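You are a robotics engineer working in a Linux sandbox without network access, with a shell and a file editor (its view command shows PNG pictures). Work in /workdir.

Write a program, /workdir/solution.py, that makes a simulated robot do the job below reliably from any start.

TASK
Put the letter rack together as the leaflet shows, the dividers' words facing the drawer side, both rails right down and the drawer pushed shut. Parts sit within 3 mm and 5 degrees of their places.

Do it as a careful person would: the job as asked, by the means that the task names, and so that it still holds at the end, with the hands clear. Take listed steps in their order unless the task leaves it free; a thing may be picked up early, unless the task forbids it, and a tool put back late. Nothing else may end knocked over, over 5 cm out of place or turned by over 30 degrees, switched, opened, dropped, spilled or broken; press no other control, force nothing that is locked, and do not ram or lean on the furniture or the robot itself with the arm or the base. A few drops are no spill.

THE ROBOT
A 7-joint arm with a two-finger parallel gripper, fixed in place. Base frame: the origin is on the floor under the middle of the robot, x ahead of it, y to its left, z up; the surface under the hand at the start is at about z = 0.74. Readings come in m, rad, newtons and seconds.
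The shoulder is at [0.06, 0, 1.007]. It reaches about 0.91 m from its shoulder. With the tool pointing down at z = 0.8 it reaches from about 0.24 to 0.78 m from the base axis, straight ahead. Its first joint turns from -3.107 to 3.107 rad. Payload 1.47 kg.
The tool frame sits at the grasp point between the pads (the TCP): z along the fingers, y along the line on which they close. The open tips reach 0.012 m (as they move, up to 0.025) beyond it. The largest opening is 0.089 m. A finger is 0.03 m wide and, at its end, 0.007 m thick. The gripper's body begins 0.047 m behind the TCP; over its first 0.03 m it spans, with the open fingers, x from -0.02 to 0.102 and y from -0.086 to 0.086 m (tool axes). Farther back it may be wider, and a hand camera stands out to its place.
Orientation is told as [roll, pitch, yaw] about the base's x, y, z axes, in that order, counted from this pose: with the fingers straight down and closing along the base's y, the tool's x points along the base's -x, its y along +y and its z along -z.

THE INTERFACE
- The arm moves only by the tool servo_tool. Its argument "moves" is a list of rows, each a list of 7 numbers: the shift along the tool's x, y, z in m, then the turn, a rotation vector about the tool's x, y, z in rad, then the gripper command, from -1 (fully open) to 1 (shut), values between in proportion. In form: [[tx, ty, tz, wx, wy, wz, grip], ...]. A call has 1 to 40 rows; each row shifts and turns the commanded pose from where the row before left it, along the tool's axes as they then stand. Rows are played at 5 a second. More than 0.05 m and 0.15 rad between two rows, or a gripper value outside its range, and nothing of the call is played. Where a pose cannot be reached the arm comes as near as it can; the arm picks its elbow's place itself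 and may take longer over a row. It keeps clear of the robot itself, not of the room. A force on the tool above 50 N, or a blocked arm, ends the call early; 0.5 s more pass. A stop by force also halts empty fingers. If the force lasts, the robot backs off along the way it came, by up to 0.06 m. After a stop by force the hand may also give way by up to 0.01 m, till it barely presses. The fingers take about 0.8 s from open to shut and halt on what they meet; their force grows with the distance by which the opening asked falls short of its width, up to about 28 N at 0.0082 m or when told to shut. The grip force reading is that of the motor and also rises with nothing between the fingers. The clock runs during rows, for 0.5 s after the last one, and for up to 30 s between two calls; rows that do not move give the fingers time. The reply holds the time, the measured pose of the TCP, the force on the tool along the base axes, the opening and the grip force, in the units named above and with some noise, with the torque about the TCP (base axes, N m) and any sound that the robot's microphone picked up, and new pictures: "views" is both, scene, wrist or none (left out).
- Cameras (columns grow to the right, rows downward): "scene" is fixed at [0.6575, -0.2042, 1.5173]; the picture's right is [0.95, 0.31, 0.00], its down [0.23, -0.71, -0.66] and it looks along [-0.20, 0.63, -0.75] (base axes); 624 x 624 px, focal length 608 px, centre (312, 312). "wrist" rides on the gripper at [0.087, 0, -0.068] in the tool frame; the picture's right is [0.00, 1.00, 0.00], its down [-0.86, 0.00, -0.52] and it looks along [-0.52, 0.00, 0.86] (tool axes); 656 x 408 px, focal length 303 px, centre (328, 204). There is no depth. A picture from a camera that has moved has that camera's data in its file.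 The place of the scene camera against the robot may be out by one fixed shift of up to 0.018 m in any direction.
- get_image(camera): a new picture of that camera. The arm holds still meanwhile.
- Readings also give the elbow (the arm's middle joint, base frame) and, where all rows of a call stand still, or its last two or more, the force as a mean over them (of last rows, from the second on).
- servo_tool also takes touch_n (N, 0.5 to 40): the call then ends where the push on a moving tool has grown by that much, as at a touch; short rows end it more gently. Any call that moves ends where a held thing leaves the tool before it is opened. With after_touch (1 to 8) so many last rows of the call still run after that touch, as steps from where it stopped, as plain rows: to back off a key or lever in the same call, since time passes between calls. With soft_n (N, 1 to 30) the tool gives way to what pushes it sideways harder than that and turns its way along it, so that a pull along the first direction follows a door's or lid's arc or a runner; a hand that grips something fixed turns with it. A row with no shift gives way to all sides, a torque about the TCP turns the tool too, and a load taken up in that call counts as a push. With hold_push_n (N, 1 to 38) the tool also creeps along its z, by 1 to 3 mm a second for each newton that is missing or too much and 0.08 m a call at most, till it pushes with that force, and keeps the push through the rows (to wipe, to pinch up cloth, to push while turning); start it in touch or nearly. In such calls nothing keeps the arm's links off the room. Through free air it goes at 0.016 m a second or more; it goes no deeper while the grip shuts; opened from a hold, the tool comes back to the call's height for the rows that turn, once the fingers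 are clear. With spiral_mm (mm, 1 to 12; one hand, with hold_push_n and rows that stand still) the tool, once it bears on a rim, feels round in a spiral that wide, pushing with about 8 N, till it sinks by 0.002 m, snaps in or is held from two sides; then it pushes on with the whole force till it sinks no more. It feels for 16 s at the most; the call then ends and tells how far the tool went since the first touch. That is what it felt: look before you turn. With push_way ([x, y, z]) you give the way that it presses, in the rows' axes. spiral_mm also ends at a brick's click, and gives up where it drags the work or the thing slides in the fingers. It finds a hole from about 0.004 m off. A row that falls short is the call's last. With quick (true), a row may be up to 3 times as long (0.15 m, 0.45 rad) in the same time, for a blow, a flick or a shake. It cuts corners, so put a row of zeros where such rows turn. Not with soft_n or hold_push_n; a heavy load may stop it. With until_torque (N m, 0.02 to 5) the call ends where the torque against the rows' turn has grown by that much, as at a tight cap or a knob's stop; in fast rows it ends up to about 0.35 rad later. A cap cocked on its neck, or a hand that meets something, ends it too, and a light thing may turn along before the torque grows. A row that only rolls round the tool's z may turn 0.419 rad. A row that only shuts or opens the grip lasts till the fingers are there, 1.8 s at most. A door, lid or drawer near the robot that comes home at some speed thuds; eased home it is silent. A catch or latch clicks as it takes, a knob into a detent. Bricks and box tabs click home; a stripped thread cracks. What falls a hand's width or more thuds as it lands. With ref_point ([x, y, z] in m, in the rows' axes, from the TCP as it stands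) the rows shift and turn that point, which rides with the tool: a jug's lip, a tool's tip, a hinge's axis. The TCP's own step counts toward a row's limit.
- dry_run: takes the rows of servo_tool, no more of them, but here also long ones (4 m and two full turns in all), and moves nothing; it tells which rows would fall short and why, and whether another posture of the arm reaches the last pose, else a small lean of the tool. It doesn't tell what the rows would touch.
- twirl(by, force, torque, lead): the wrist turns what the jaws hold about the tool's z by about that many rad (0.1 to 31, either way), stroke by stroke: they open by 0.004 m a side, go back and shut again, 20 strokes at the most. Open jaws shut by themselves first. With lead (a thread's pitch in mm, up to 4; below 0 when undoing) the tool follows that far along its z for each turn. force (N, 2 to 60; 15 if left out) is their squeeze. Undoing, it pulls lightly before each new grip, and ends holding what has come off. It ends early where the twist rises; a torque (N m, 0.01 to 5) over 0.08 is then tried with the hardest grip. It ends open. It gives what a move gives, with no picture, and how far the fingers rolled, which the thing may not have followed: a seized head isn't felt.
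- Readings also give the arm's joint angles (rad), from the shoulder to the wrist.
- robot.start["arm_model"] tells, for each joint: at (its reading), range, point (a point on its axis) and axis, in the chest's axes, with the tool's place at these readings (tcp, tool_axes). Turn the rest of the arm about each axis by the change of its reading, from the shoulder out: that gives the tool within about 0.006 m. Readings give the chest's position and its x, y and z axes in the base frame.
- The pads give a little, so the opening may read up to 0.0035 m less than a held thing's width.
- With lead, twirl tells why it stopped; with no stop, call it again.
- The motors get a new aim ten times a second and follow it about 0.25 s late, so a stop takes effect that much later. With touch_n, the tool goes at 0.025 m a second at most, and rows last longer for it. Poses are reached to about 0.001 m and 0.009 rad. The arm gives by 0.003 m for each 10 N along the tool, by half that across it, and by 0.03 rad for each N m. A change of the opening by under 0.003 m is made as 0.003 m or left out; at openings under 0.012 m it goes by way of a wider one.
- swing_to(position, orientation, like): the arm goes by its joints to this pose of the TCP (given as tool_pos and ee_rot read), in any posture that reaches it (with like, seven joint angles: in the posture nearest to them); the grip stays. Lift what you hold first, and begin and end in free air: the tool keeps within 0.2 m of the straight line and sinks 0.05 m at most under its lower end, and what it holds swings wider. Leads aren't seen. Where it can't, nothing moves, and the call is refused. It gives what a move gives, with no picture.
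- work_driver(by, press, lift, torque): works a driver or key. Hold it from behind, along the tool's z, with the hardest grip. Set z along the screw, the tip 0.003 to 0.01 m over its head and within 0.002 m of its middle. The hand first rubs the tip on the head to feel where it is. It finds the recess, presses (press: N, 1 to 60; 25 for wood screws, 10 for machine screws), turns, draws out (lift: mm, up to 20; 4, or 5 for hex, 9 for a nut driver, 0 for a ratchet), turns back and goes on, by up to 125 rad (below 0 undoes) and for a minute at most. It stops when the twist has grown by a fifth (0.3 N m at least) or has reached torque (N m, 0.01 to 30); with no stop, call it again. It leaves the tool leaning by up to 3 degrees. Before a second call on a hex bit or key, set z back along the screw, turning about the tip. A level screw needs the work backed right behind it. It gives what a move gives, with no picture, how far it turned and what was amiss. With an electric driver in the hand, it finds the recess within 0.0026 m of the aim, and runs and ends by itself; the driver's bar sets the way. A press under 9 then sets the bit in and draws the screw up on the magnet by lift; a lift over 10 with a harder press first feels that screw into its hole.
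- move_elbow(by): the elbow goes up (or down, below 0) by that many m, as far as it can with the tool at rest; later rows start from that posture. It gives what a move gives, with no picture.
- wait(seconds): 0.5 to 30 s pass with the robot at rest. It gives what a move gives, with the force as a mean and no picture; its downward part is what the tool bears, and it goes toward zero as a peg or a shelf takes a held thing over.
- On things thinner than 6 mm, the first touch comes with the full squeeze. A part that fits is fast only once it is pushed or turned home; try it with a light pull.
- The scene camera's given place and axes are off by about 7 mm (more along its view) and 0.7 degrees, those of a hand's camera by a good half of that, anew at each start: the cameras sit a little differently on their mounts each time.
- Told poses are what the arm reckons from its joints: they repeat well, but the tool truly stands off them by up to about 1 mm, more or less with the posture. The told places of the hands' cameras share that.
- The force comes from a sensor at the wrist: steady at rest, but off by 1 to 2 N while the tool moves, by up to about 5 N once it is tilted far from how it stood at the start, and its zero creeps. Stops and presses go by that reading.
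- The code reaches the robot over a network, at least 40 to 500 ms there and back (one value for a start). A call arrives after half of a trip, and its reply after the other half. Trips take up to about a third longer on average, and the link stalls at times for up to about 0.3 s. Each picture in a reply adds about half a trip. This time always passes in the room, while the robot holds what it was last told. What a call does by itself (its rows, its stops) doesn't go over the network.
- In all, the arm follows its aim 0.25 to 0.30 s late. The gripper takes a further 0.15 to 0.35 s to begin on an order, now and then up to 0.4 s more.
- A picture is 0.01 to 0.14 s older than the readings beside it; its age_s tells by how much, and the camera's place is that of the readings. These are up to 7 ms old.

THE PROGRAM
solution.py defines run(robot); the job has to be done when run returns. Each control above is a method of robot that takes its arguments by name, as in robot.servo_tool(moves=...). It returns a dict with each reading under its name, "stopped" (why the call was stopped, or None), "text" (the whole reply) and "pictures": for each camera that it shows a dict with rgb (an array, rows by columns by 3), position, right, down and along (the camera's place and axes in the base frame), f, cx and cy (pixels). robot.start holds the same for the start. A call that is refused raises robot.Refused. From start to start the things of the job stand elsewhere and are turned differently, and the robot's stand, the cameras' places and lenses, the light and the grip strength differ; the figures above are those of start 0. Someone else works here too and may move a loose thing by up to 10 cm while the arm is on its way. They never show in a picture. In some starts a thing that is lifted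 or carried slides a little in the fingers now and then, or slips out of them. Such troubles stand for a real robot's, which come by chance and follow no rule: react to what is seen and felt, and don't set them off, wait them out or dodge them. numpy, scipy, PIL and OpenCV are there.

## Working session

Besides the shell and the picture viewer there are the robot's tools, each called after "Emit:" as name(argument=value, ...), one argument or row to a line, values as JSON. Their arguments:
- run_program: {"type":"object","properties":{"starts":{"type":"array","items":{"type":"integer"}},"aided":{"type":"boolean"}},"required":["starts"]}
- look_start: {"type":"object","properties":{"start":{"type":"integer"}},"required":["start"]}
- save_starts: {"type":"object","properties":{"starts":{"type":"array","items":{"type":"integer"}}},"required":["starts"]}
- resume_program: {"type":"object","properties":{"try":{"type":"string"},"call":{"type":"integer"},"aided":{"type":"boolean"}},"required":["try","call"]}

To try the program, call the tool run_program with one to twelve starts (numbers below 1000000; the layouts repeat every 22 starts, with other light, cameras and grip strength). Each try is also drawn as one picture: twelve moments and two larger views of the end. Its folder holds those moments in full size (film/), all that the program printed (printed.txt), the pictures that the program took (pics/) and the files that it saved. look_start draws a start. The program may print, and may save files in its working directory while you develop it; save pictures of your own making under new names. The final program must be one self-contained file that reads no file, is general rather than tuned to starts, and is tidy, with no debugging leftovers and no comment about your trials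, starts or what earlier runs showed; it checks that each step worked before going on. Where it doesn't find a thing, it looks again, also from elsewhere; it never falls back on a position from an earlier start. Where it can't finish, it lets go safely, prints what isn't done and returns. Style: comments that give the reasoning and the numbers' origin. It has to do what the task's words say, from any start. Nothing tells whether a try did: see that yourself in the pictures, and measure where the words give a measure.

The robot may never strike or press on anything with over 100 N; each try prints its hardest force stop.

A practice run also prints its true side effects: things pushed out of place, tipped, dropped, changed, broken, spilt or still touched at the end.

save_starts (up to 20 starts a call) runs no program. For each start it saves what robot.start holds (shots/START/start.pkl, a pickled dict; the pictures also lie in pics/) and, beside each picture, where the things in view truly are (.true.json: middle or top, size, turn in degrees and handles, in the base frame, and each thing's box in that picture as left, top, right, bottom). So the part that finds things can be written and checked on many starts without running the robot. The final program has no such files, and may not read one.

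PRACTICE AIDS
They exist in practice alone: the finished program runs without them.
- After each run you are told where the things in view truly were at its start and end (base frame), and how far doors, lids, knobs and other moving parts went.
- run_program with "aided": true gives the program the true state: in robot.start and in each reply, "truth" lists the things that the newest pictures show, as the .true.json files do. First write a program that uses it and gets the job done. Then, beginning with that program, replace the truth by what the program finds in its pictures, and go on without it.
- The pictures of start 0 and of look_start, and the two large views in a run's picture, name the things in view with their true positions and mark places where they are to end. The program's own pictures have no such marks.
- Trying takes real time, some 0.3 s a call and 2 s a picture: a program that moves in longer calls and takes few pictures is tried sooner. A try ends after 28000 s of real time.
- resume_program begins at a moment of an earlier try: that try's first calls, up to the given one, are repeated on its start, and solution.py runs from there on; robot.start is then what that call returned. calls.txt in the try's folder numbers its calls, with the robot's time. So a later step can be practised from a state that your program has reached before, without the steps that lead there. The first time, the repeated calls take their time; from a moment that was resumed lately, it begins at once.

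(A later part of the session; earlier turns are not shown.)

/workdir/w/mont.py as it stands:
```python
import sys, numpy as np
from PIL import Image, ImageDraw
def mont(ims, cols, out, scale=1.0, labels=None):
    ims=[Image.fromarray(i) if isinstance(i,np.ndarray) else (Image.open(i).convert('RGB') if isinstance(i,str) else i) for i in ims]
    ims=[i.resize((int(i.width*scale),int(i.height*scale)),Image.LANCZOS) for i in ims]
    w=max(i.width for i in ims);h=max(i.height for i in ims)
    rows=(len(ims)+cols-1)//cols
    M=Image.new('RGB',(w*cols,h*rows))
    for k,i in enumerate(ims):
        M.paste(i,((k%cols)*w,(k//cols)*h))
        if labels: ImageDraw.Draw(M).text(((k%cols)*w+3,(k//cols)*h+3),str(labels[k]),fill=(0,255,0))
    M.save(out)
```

View /workdir/w/a.png

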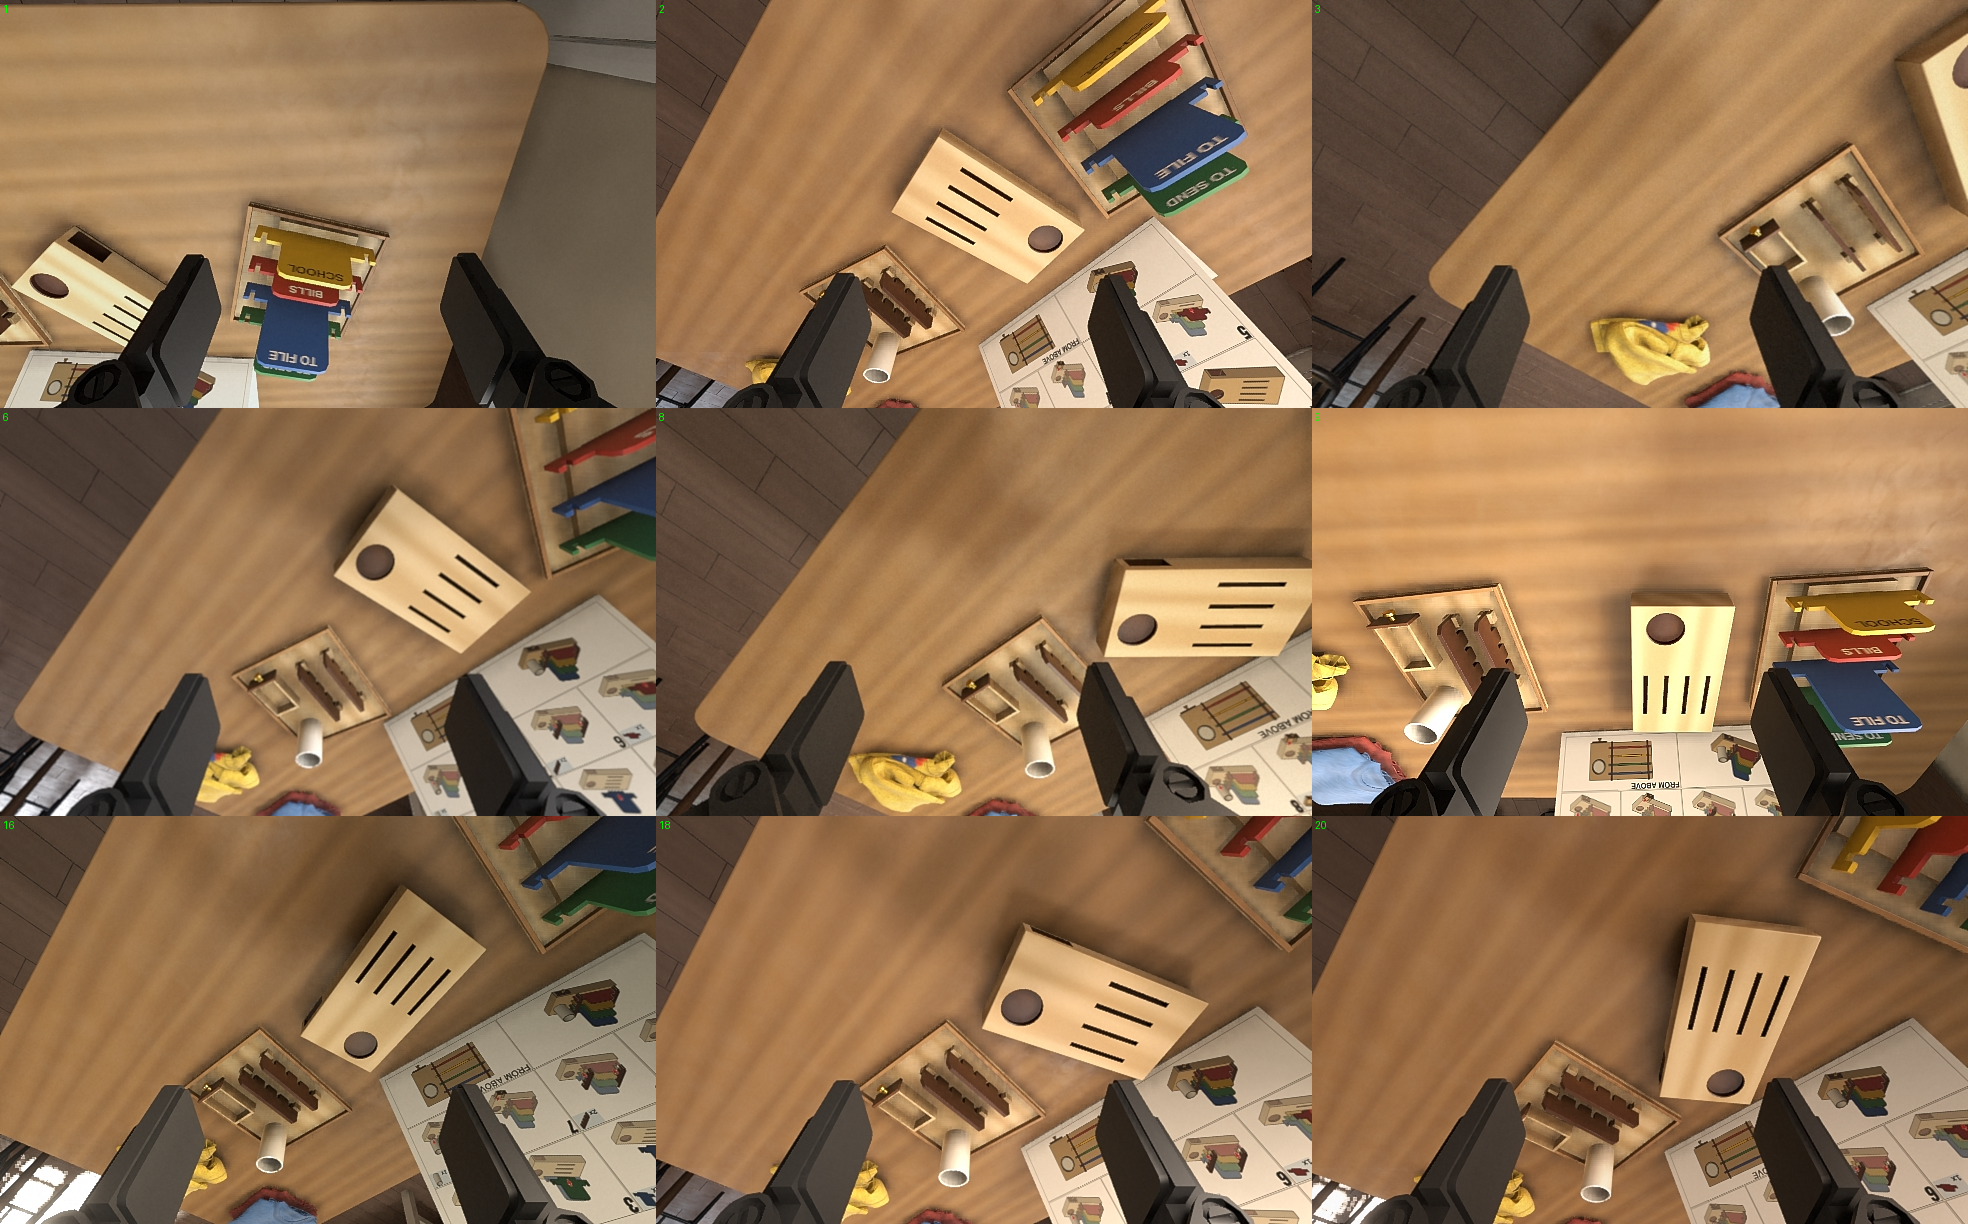

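```bash
cd /workdir; cat > w/exp_head.py <<'E'
import numpy as np, pickle, time, os, json
from scipy.spatial.transform import Rotation as Rot
R0=np.diag([-1.,1,-1])
def Rz(a): return Rot.from_rotvec([0,0,a]).as_matrix()
def Ry(a): return Rot.from_rotvec([0,a,0]).as_matrix()
def Rx(a): return Rot.from_rotvec([a,0,0]).as_matrix()
def toolR(r): return Rot.from_euler('xyz',r['ee_rot']).as_matrix()@R0
class A:
    def __init__(s,robot):
        s.robot=robot; s.r=robot.start; s.g=-1; s.log=[]
        s.p=np.array(s.r['tool_pos']); s.R=toolR(s.r)
    def call(s,name,**k):
        t=time.time()
        r=getattr(s.robot,name)(**k)
        if 'tool_pos' in r: s.r=r
        s.log.append((name,k,r))
        return r
    def go(s,p,R,step=0.04,turn=0.12,**k):
        p=np.array(p,float)
        p0=np.array(s.r['tool_pos']);R1=toolR(s.r)
        w=Rot.from_matrix(R1.T@R).as_rotvec()
        n=int(max(1,np.ceil(np.linalg.norm(p-p0)/step),np.ceil(np.linalg.norm(w)/turn)))
        rows=[];Rc=R1
        for i in range(n):
            rows.append(list(Rc.T@(p-p0)/n)+list(w/n)+[s.g]); Rc=Rc@Rot.from_rotvec(w/n).as_matrix()
        r=s.call('servo_tool',moves=rows,**k)
        e=np.array(r['tool_pos'])-p; er=Rot.from_matrix(toolR(r)@R.T).as_rotvec()
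        print('go',np.round(p,3),'err mm',np.round(e*1e3,1),'mrad',np.round(er*1e3,1),r['stopped'],r['t'],r['joint angles'])
        return r
    def pic(s,cam='wrist'):
        r=s.call('get_image',camera=cam); return r
    def save(s):
        pickle.dump((s.robot.start,s.log),open('log.pkl','wb'))
def camlook(target,az,el,dist):
    """tool pose whose camera looks at target from azimuth az (direction of view), pitch el below horizontal"""
    al=np.array([np.cos(az)*np.cos(el),np.sin(az)*np.cos(el),-np.sin(el)])
    y=np.array([-np.sin(az),np.cos(az),0])
    Rc=np.column_stack([y,np.cross(al,y),al])
    Ct=np.column_stack([[0,1,0],[-.8568,0,-.5157],[-.5157,0,.8568]])
    R=Rc@Ct.T
    u,_,v=np.linalg.svd(R);R=u@v
    return np.array(target)-dist*al-R@np.array([.087,0,-.068]),R
E
cat w/exp_head.py > solution.py; cat >> solution.py <<'E'
def run(robot):
    a=A(robot)
    print(os.getcwd(), os.listdir('.'), os.cpu_count())
    print(robot.start.keys()); print(robot.start['truth'])
    T={t['name']:t for t in robot.start['truth']} if isinstance(robot.start['truth'],list) else None
    d=np.radians
    b=np.array([.486,.375,.782])
    def shot(t,az,el,dist):
        p,R=camlook(t,d(az),d(el),dist)
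        a.go(p,R); r=a.call('servo_tool',moves=[[0,0,0,0,0,0,-1]]*2,views='wrist')
        return r
    r=shot(b,20,80,.30); print(r['text']); print({k:v for k,v in r.items() if k not in('pictures','text')})
    r=a.pic(); print(r['text']); print(r.keys())
    shot([.66,.55,.88],30,25,.30)
    shot([.72,.48,.88],30,25,.22)
    shot([.60,.62,.88],30,25,.22)
    shot(b,20,85,.20)
    shot(b+[.05,-.06,0],25,45,.18)
    shot(b,-48,60,.22)
    shot(b,-138,75,.22)
    shot(b,-220,75,.22)
    shot(b,-138,75,.30)
    shot(b,-48,60,.30)
    shot([.33,.58,.80],20,60,.30)
    shot([.27,.52,.80],40,40,.19)
    shot([.33,.58,.80],-10,60,.25)
    shot(b,-10,60,.30)
    shot([.69,.23,.77],-10,70,.20)
    shot([.69,.23,.77],-53,45,.17)
    shot([.716,.13,.76],-53,45,.17)
    shot([.716,.13,.76],-10,60,.15)
    shot([.80,.2,.79],-5,45,.17)
    a.save()
E
```

```text
(no output)
```

Emit:
run_program(
  starts=[4],
  aided=true,
)

```text
start 4: the program ran to its end; ended at 84 s after 41 calls; force stops 0; side effects: none; picture: runs/004_start4/film.png
truly, at the start (base frame, m): letter rack base middle [0.486, 0.375, 0.761], turned -48.0 degrees; red divider middle [0.31, 0.559, 0.784], turned -46.0 degrees; yellow divider middle [0.27, 0.522, 0.794], turned -46.0 degrees; green divider middle [0.39, 0.635, 0.804], turned -46.0 degrees; blue divider middle [0.35, 0.597, 0.814], turned -46.0 degrees; notched rail middle [0.673, 0.254, 0.766], turned 37.0 degrees; notched rail middle [0.702, 0.214, 0.766], turned 37.0 degrees; pen cup middle [0.815, 0.204, 0.783], turned -53.0 degrees; stamp drawer middle [0.716, 0.13, 0.759], turned -53.0 degrees; divider tray middle [0.339, 0.587, 0.749], turned -46.0 degrees
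truly, at the end (base frame, m): letter rack base middle [0.486, 0.375, 0.761], turned -48.0 degrees; red divider middle [0.31, 0.559, 0.784], turned -46.0 degrees; yellow divider middle [0.27, 0.522, 0.794], turned -46.0 degrees; green divider middle [0.39, 0.635, 0.804], turned -46.0 degrees; blue divider middle [0.35, 0.597, 0.814], turned -46.0 degrees; notched rail middle [0.673, 0.254, 0.766], turned 37.0 degrees; notched rail middle [0.702, 0.214, 0.766], turned 37.0 degrees; pen cup middle [0.815, 0.204, 0.783], turned -53.0 degrees; stamp drawer middle [0.716, 0.13, 0.759], turned -53.0 degrees; fittings tray middle [0.726, 0.207, 0.749], turned -53.0 degrees; yellow t-shirt middle [0.957, -0.013, 0.763], its own corners (two of the hem, then the upper outer ends) [[1.034, -0.062, 0.742], [1.026, 0.029, 0.755], [0.98, 0.088, 0.751], [0.91, -0.11, 0.741]], the middle of its top edge [0.905, 0.086, 0.754], 24% lying open; leaflet middle [0.735, 0.594, 0.873], turned -39.0 degrees; folded red t-shirt middle [1.168, 0.18, 0.75], turned 44.0 degrees; folded blue t-shirt middle [1.176, 0.18, 0.77], turned 46.0 degrees
th', 'pictures'])
go [0.52  0.469 0.999] err mm [-0.4  0.2  0.1] mrad [ 2.1 -0.3  4.5] None 6.7 [0.965, 0.267, -0.155, 1.847, -0.271, 0.475, -2.637]
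go [0.643 0.435 0.965] err mm [-0.9  0.4  0.2] mrad [-1.3  2.3 -1.6] None 10.5 [0.702, 0.525, -0.061, 1.573, -0.103, 0.461, -2.927]
go [0.523 0.575 0.965] err mm [ 1.9 -1.  -0.8] mrad [-0.8  1.4 -1.6] None 15.4 [1.059, 0.597, -0.168, 1.452, -0.257, 0.569, -2.538]
go [0.515 0.386 0.882] err mm [ 0.6  0.2 -0.3] mrad [ 3.4 -6.8  4.5] None 20.4 [0.634, 1.033, 0.035, 0.693, 0.105, 1.841, -2.833]
go [0.512 0.304 0.864] err mm [-0.8  0.6  1.2] mrad [-2.9 -0.7 -2.1] None 23.9 [0.693, 0.234, -0.091, 2.142, -0.047, 0.529, -2.932]
go [0.47  0.393 0.903] err mm [ 0.   0.5 -0.1] mrad [ 0.7  3.4 -3.2] None 28.4 [0.929, 0.391, -0.199, 1.724, 0.112, 1.038, -1.613]
go [0.48  0.37  0.905] err mm [-0.3 -0.2 -0. ] mrad [ 3.4 -0.9  4.1] None 33.4 [1.159, 0.211, -0.452, 2.086, 0.175, 0.588, -0.14]
go [0.48  0.38  0.905] err mm [-0.3 -0.4  0.5] mrad [ 3.6 -1.7 -2.4] None 38.2 [1.45, 0.461, -0.723, 1.775, 0.024, 0.983, 1.477]
go [0.496 0.384 0.982] err mm [ 0.4  0.6 -0.7] mrad [-4.8  1.1 -2.3] None 42.8 [1.157, 0.187, -0.464, 1.878, 0.117, 0.822, -0.087]
go [0.443 0.423 0.972] err mm [ 0.3 -0.1 -0. ] mrad [0.1 4.1 1.8] None 47.9 [1.037, 0.349, -0.253, 1.587, 0.115, 1.222, -1.548]
go [0.27  0.558 0.99 ] err mm [-0.2 -0.5 -0.9] mrad [-4.  -0.6 -2. ] None 52.1 [1.213, 0.44, -0.007, 1.389, 0.016, 1.326, -2.286]
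go [0.238 0.494 0.886] err mm [-0.1 -0.   0.4] mrad [-0.1 -2.9  6.2] None 55.4 [1.262, 0.126, 0.0, 2.231, -0.354, 0.529, -2.299]
go [0.291 0.587 0.947] err mm [ 0.2 -0.5  0.3] mrad [-2.2 -0.8  3.6] None 59.2 [1.236, 0.586, -0.066, 1.288, 0.056, 1.274, -1.808]
go [0.423 0.386 0.972] err mm [-0.8 -0.2 -0.3] mrad [-0.  -0.2 -3.5] None 63.1 [0.942, 0.204, -0.145, 1.775, 0.049, 1.176, -2.182]
go [0.694 0.229 0.875] err mm [-1.6 -0.4 -0.4] mrad [ 6.7 -7.  -2. ] None 69.1 [0.173, 1.267, 0.81, 0.379, -0.648, 1.752, -2.51]
go [0.678 0.245 0.845] err mm [-0.  -0.3 -0.4] mrad [ 5.  -2.3  3.2] None 72.9 [-0.072, 0.946, 0.853, 1.279, -0.958, 1.262, -1.333]
go [0.704 0.145 0.835] err mm [-1.4  1.   0.8] mrad [-3.3  3.6  2.8] None 75.7 [-0.265, 0.925, 0.864, 1.363, -0.981, 1.199, -1.449]
go [0.727 0.128 0.82 ] err mm [ 0.4 -0.1  0.1] mrad [ 1.6 -2.5  1.5] None 79.4 [-0.291, 1.143, 0.976, 1.052, -0.876, 1.34, -2.429]
go [0.781 0.202 0.865] err mm [ 0.4 -0.6  0.1] mrad [ 0.2  2.6 -5.7] None 82.3 [-0.103, 1.166, 0.97, 0.887, -1.037, 1.232, -2.409]
```

```bash
cd /workdir/runs/004_start4; ls . pics | head -70; head -c 5000 printed.txt; head -20 calls.txt | cut -c1-200
```

```text
.:
calls.txt
film
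film.png
log.pkl
pics
printed.txt
solution.py

pics:
000_scene.json
000_scene.png
000_wrist.json
000_wrist.png
002_wrist.json
002_wrist.png
003_wrist.json
003_wrist.png
006_wrist.json
006_wrist.png
008_wrist.json
008_wrist.png
011_wrist.json
011_wrist.png
014_wrist.json
014_wrist.png
016_wrist.json
016_wrist.png
019_wrist.json
019_wrist.png
022_wrist.json
022_wrist.png
024_wrist.json
024_wrist.png
027_wrist.json
027_wrist.png
030_wrist.json
030_wrist.png
032_wrist.json
032_wrist.png
035_wrist.json
035_wrist.png
038_wrist.json
038_wrist.png
040_wrist.json
040_wrist.png
043_wrist.json
043_wrist.png
046_wrist.json
046_wrist.png
049_wrist.json
049_wrist.png
051_wrist.json
051_wrist.png
054_wrist.json
054_wrist.png
/workdir/runs/004_start4 ['.link', 'solution.py', 'printed.txt', 'pics'] 2
dict_keys(['stopped', 'text', 't', 'tool_pos', 'ee_rot', 'wrist_force', 'wrist_torque', 'opening', 'finger_force', 'joint angles', 'elbow', 'chest position', 'chest axes', 'truth', 'pictures', 'arm_model'])
[{'name': 'letter rack base', 'centre': [0.486, 0.375, 0.761], 'size': [0.24, 0.13, 0.042], 'yaw': -48.0, 'tilt': 0, 'foot_top_z': [0.74, 0.782]}, {'name': 'red divider', 'centre': [0.31, 0.559, 0.784], 'size': [0.164, 0.006, 0.074], 'yaw': -46.0, 'tilt': 0, 'foot_top_z': [0.747, 0.821]}, {'name': 'yellow divider', 'centre': [0.27, 0.522, 0.794], 'size': [0.164, 0.006, 0.094], 'yaw': -46.0, 'tilt': 0, 'foot_top_z': [0.747, 0.841]}, {'name': 'green divider', 'centre': [0.39, 0.635, 0.804], 'size': [0.164, 0.006, 0.114], 'yaw': -46.0, 'tilt': 0, 'foot_top_z': [0.747, 0.861]}, {'name': 'blue divider', 'centre': [0.35, 0.597, 0.814], 'size': [0.164, 0.006, 0.134], 'yaw': -46.0, 'tilt': 0, 'foot_top_z': [0.747, 0.881]}, {'name': 'notched rail', 'centre': [0.673, 0.254, 0.766], 'size': [0.136,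 0.006, 0.04], 'yaw': 37.0, 'tilt': 0, 'foot_top_z': [0.746, 0.786]}, {'name': 'notched rail', 'centre': [0.702, 0.214, 0.766], 'size': [0.136, 0.006, 0.04], 'yaw': 37.0, 'tilt': 0, 'foot_top_z': [0.746, 0.786]}, {'name': 'pen cup', 'centre': [0.815, 0.204, 0.783], 'size': [0.048, 0.048, 0.075], 'yaw': -53.0, 'tilt': 0, 'foot_top_z': [0.746, 0.821]}, {'name': 'stamp drawer', 'centre': [0.716, 0.13, 0.759], 'size': [0.058, 0.098, 0.026], 'yaw': -53.0, 'tilt': 0, 'foot_top_z': [0.746, 0.772]}, {'name': 'divider tray', 'centre': [0.339, 0.587, 0.749], 'size': [0.2, 0.24, 0.019], 'yaw': -46.0, 'tilt': 0, 'foot_top_z': [0.74, 0.759]}]
go [0.49  0.377 0.983] err mm [-0.2  0.2  1.1] mrad [3.3 2.  0.5] None 1.9 [0.693, 0.742, -0.056, 0.902, 0.152, 1.848, -2.831]
t: 3.2
tool_pos: [0.4904, 0.3767, 0.9822]
ee_rot: [0.0, 0.368, 0.347]
wrist_force: [0.0, 0.0, 0.4]
mean force: [0.02, -0.02, 0.4]
wrist_torque: [0.01, -0.01, 0.0]
opening: 0.0889
finger_force: 0.0
joint angles: [0.695, 0.744, -0.058, 0.904, 0.152, 1.847, -2.827]
elbow: [0.244, 0.149, 1.187]
joints allow a turn about the tool's z of: [6.109, -0.175]
chest position: [-0.0001, 0.0001, 1.0069]
chest axes: [[1.0, 0.0, 0.0], [0.0, 1.0, 0.0], [0.0, 0.0, 1.0]]
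{'stopped': None, 't': 3.2, 'tool_pos': [0.4904, 0.3767, 0.9822], 'ee_rot': [0.0, 0.368, 0.347], 'wrist_force': [0.0, 0.0, 0.4], 'mean force': [0.02, -0.02, 0.4], 'wrist_torque': [0.01, -0.01, 0.0], 'opening': 0.0889, 'finger_force': 0.0, 'joint angles': [0.695, 0.744, -0.058, 0.904, 0.152, 1.847, -2.827], 'elbow': [0.244, 0.149, 1.187], "joints allow a turn about the tool's z of": [6.109, -0.175], 'chest position': [-0.0001, 0.0001, 1.0069], 'chest axes': [[1.0, 0.0, 0.0], [0.0, 1.0, 0.0], [0.0, 0.0, 1.0]], 'truth': [{'name': 'letter rack base', 'centre': [0.486, 0.375, 0.761], 'size': [0.24, 0.13, 0.042], 'yaw': -48.0, 'tilt': 0, 'foot_top_z': [0.74, 0.782]}, {'name': 'red divider', 'centre': [0.31, 0.559, 0.784], 'size': [0.164, 0.006, 0.074], 'yaw': -46.0, 'tilt': 0, 'foot_top_z': [0.747, 0.821]}, {'name': 'yellow divider', 'centre': [0.27, 0.522, 0.794], 'size': [0.164, 0.006, 0.094], 'yaw': -46.0, 'tilt': 0, 'foot_top_z': [0.747, 0.841]}, {'name': 'green divider', 'centre': [0.39, 0.635, 0.804], 'size': [0.164, 0.006, 0.114], 'yaw': -46.0, 'tilt': 0, 'foot_top_z': [0.747, 0.861]}, {'name': 'blue divider', 'centre': [0.35, 0.597, 0.814], 'size': [0.164, 0.006, 0.134], 'yaw': -46.0, 'tilt': 0, 'foot_top_z': [0.747, 0.881]}, {'name': 'notched rail', 'centre': [0.673, 0.254, 0.766], 'size': [0.136, 0.006, 0.04], 'yaw': 37.0, 'tilt': 0, 'foot_top_z': [0.746, 0.786]}, {'name': 'notched rail', 'centre': [0.702, 0.214, 0.766], 'size': [0.136, 0.006, 0.04], 'yaw': 37.0, 'tilt': 0, 'foot_top_z': [0.746, 0.786]}, {'name': 'pen cup', 'centre': [0.815, 0.204, 0.783], 'size': [0.048, 0.048, 0.075], 'yaw': -53.0, 'tilt': 0, 'foot_top_z': [0.746, 0.821]}, {'name': 'stamp drawer', 'centre': [0.716, 0.13, 0.759], 'size': [0.058, 0.098, 0.026], 'yaw': -53.0, 'tilt': 0, 'foot_top_z':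 [0.746, 0.772]}, {'name': 'divider tray', 'centre': [0.339, 0.587, 0.749], 'size': [0.2, 0.24, 0.019], 'yaw': -46.0, 'tilt': 0, 'foot_top_z': [0.74, 0.759]}, {'name': 'leaflet', 'centre': [0.735, 0.594, 0.873], 'size': [0.42, 0.193, 0.265], 'yaw': -39.0, 'tilt': 0, 'foot_top_z': [0.74, 1.005]}, {'name': 'fittings tray', 'centre': [0.726, 0.207, 0.749], 'size': [0.2, 0.24, 0.018], 'yaw': -53.0, 'tilt': 0, 'foot_top_z': [0.74, 0.758]}]}
taken
dict_keys(['stopped', 'text', 'taken', 'truth', 'pictures'])
go [0.52  0.469 0.999] err mm [-0.4  0.2  0.1] mrad [ 2.1 -0.3  4.5] None 6.7 [0.965, 0.267, -0.155, 1.847, -0.271, 0.475, -2.637]
go [0.643 0.435 0.965] err mm [-0.9  0.4  0.2] mrad [-1.3  2.3 -1.6] None 10.5 [0.702, 0.525, -0.061, 1.573, -0.103, 0.461, -2.927]
go [0.523 0.575 0.965] err mm [ 1.9 -1.  -0.8] mrad [-0.8  1.4 -1.6] None 15.4 [1.059, 0.597, -0.168, 1.452, -0.257, 0.569, -2.51 1.9 s servo_tool
2 3.2 s servo_tool
3 3.7 s get_image
4 6.7 s servo_tool
5 7.9 s servo_tool
6 10.5 s servo_tool
7 12.6 s servo_tool
8 15.4 s servo_tool
9 17.5 s servo_tool
10 20.4 s servo_tool
11 21.7 s servo_tool
12 23.9 s servo_tool
13 25.2 s servo_tool
14 28.4 s servo_tool
15 29.6 s servo_tool
16 33.4 s servo_tool
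17 34.7 s servo_tool
18 38.2 s servo_tool
19 39.4 s servo_tool
20 42.8 s servo_tool
```

```bash
cd /workdir/w; python3 -c "
from mont import *
import glob
f=sorted(glob.glob('../runs/004_start4/pics/*wrist.png'))[2:]
l=[x[-13:-10] for x in f]
mont(f[1:10],3,'a.png',1.0,l[1:10]); mont(f[11:],3,'b.png',1.0,l[11:])
"
```

```text
(no output)
```

View /workdir/w/a.png

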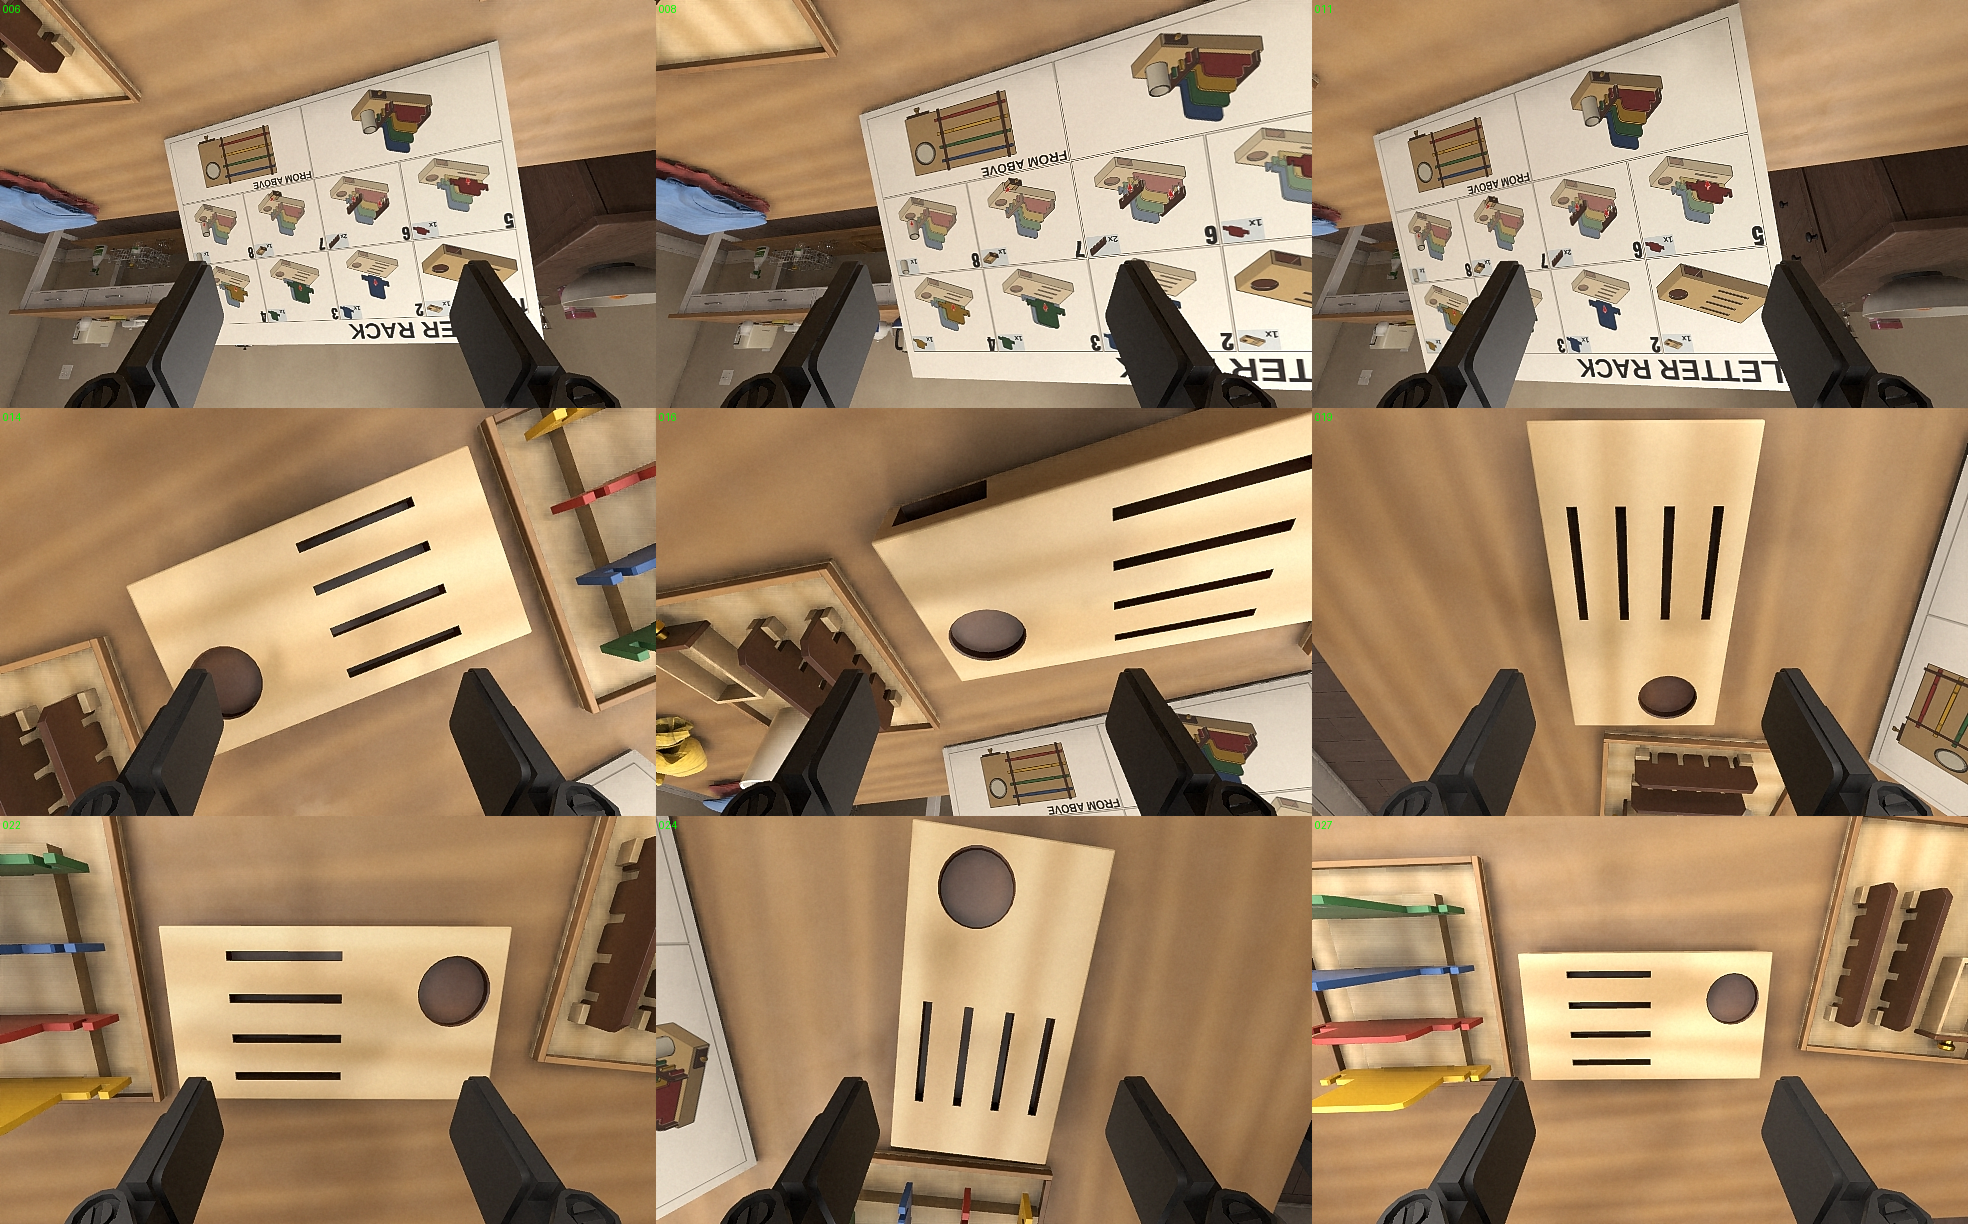

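View /workdir/w/b.png

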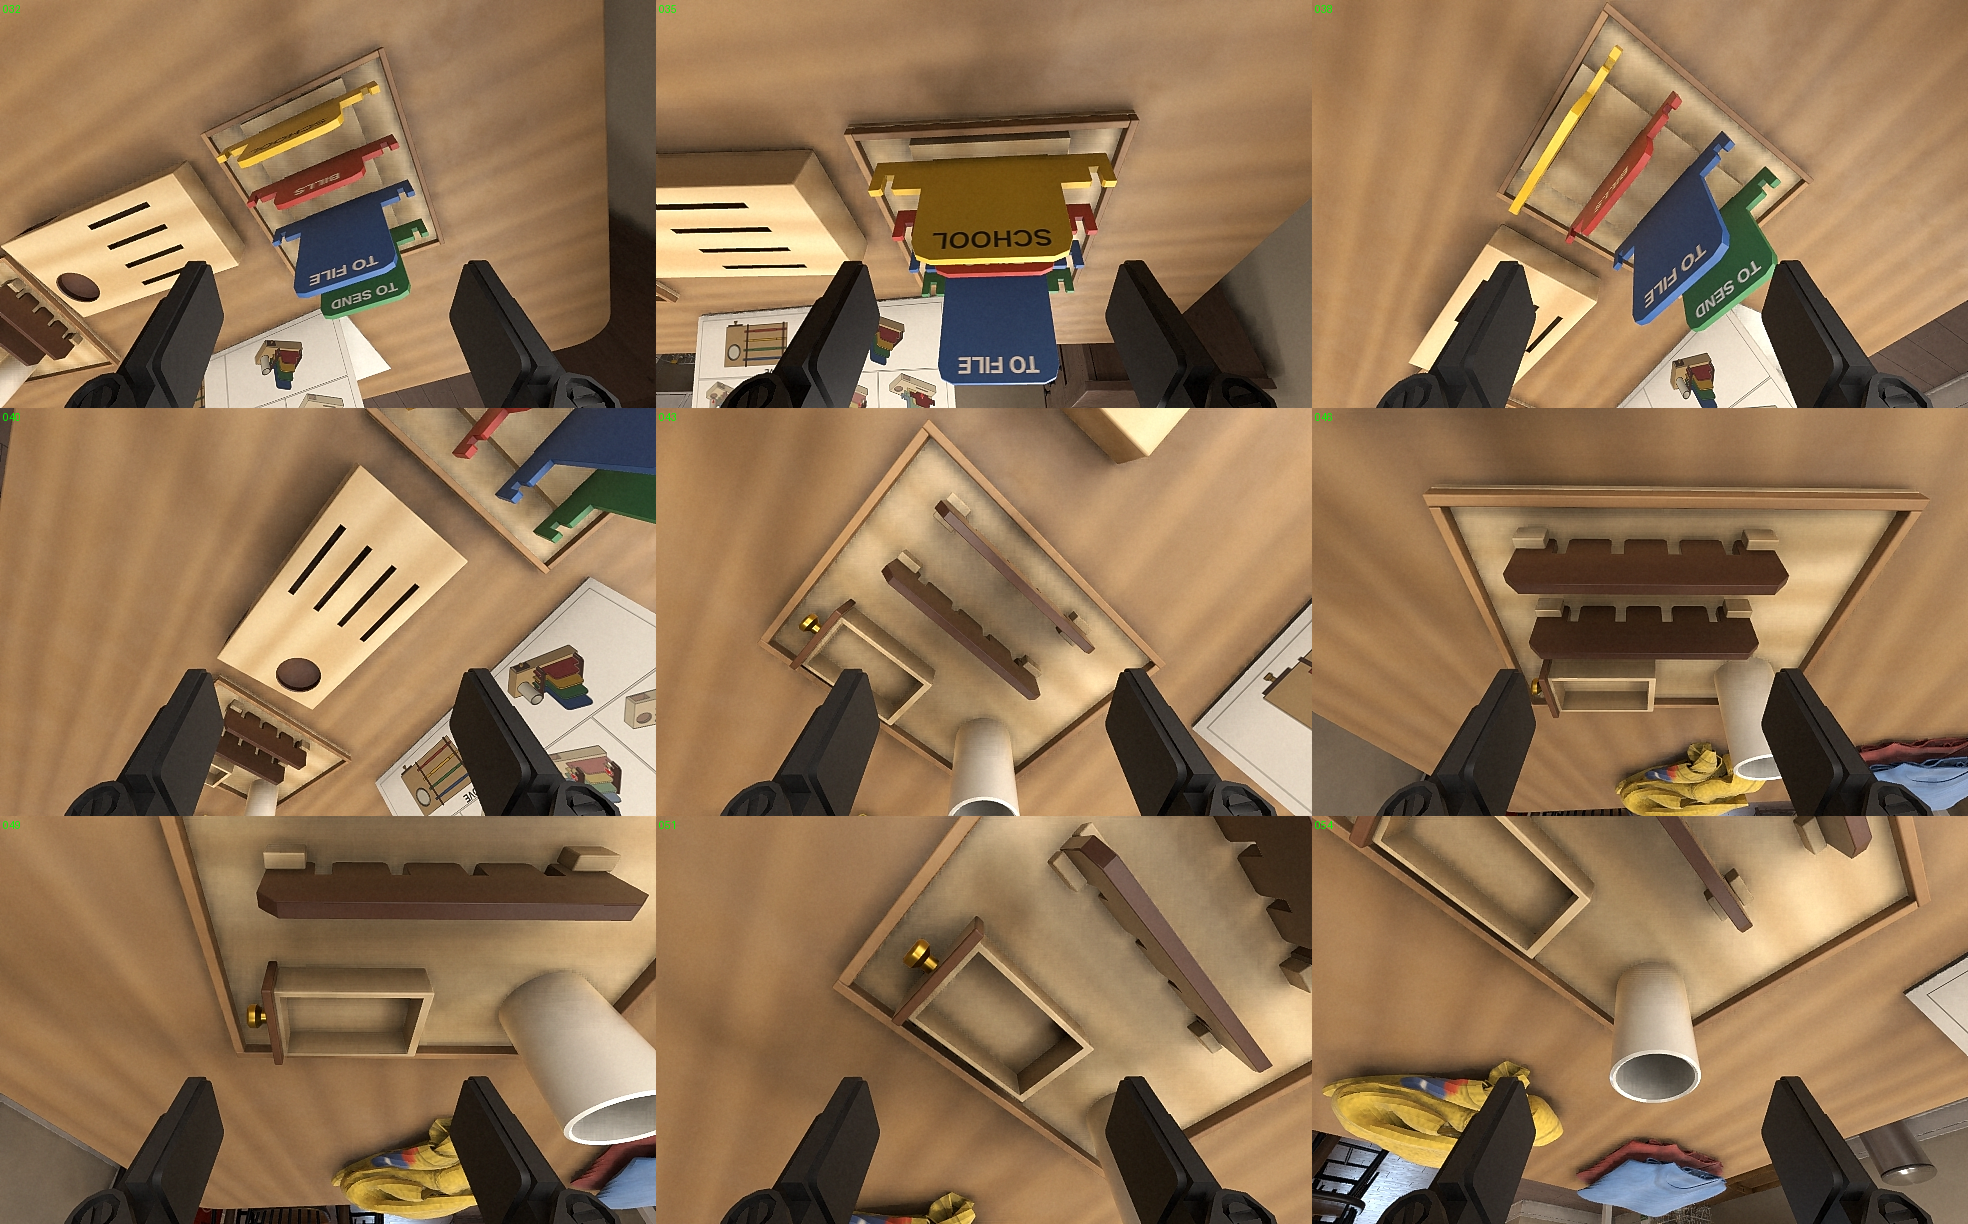

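```bash
cd /workdir/w; cat > tools.py <<'E'
import numpy as np, json, cv2, glob, pickle
from PIL import Image
from scipy.spatial.transform import Rotation as Rot
from mont import mont
def Rz(a): return Rot.from_rotvec([0,0,a]).as_matrix()
def load(fn):
    d=json.load(open(fn[:-4]+'.json'))
    for k in('position','right','down','along'): d[k]=np.array(d[k])
    d['rgb']=np.array(Image.open(fn).convert('RGB')); return d
def proj(pic,P):
    q=(P-pic['position'])@np.column_stack([pic['right'],pic['down'],pic['along']])
    return q[...,:2]/q[...,2:]*pic['f']+[pic['cx'],pic['cy']]
def rect(pic,o,u,v,ur,vr,s=5,grid=10,off=0.0):
    """plane o + a u + b v, ranges in mm, s px per mm; v points up"""
    a=np.arange(ur[0]*s,ur[1]*s)/s; b=np.arange(vr[1]*s,vr[0]*s,-1)/s
    P=np.array(o)+a[None,:,None]*1e-3*np.array(u)+b[:,None,None]*1e-3*np.array(v)
    uv=(proj(pic,P)-off).astype(np.float32)
    im=cv2.remap(pic['rgb'],uv[...,0],uv[...,1],cv2.INTER_CUBIC)
    if grid:
        ov=im.copy()
        for x in range(int(np.ceil(ur[0]/grid))*grid,ur[1],grid):
            X=int((x-ur[0])*s); cv2.line(ov,(X,0),(X,im.shape[0]),(0,255,255),1); cv2.putText(im,str(x),(X+2,12),0,.4,(255,255,255),1); cv2.putText(ov,str(x),(X+2,12),0,.4,(255,255,255),1)
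        for y in range(int(np.ceil(vr[0]/grid))*grid,vr[1],grid):
            Y=int((vr[1]-y)*s); cv2.line(ov,(0,Y),(im.shape[1],Y),(0,255,255),1); cv2.putText(im,str(y),(2,Y-2),0,.4,(255,255,255),1); cv2.putText(ov,str(y),(2,Y-2),0,.4,(255,255,255),1)
        im=cv2.addWeighted(im,.7,ov,.3,0)
    return im
E
python3 -c "
from tools import *
P=lambda n:load(f'../runs/004_start4/pics/{n:03d}_wrist.png')
R=Rz(np.radians(-48));c=np.array([.486,.375,.782])
a=rect(P(22),c,R[:,0],R[:,1],(-130,130),(-75,75),4)
b=rect(P(24),c,R[:,0],R[:,1],(-130,130),(-75,75),4)
d=rect(P(16),c-R[:,1]*.065-[0,0,.042],R[:,0],[0,0,1],(30,130),(-10,50),8)
R=Rz(np.radians(-46));c=np.array([.27,.522,.747])
e=rect(P(35),c-R[:,1]*.003,R[:,0],[0,0,1],(-90,90),(-5,100),6)
mont([a,b,d,e],2,'a.png')
"
```

```text
(no output)
```

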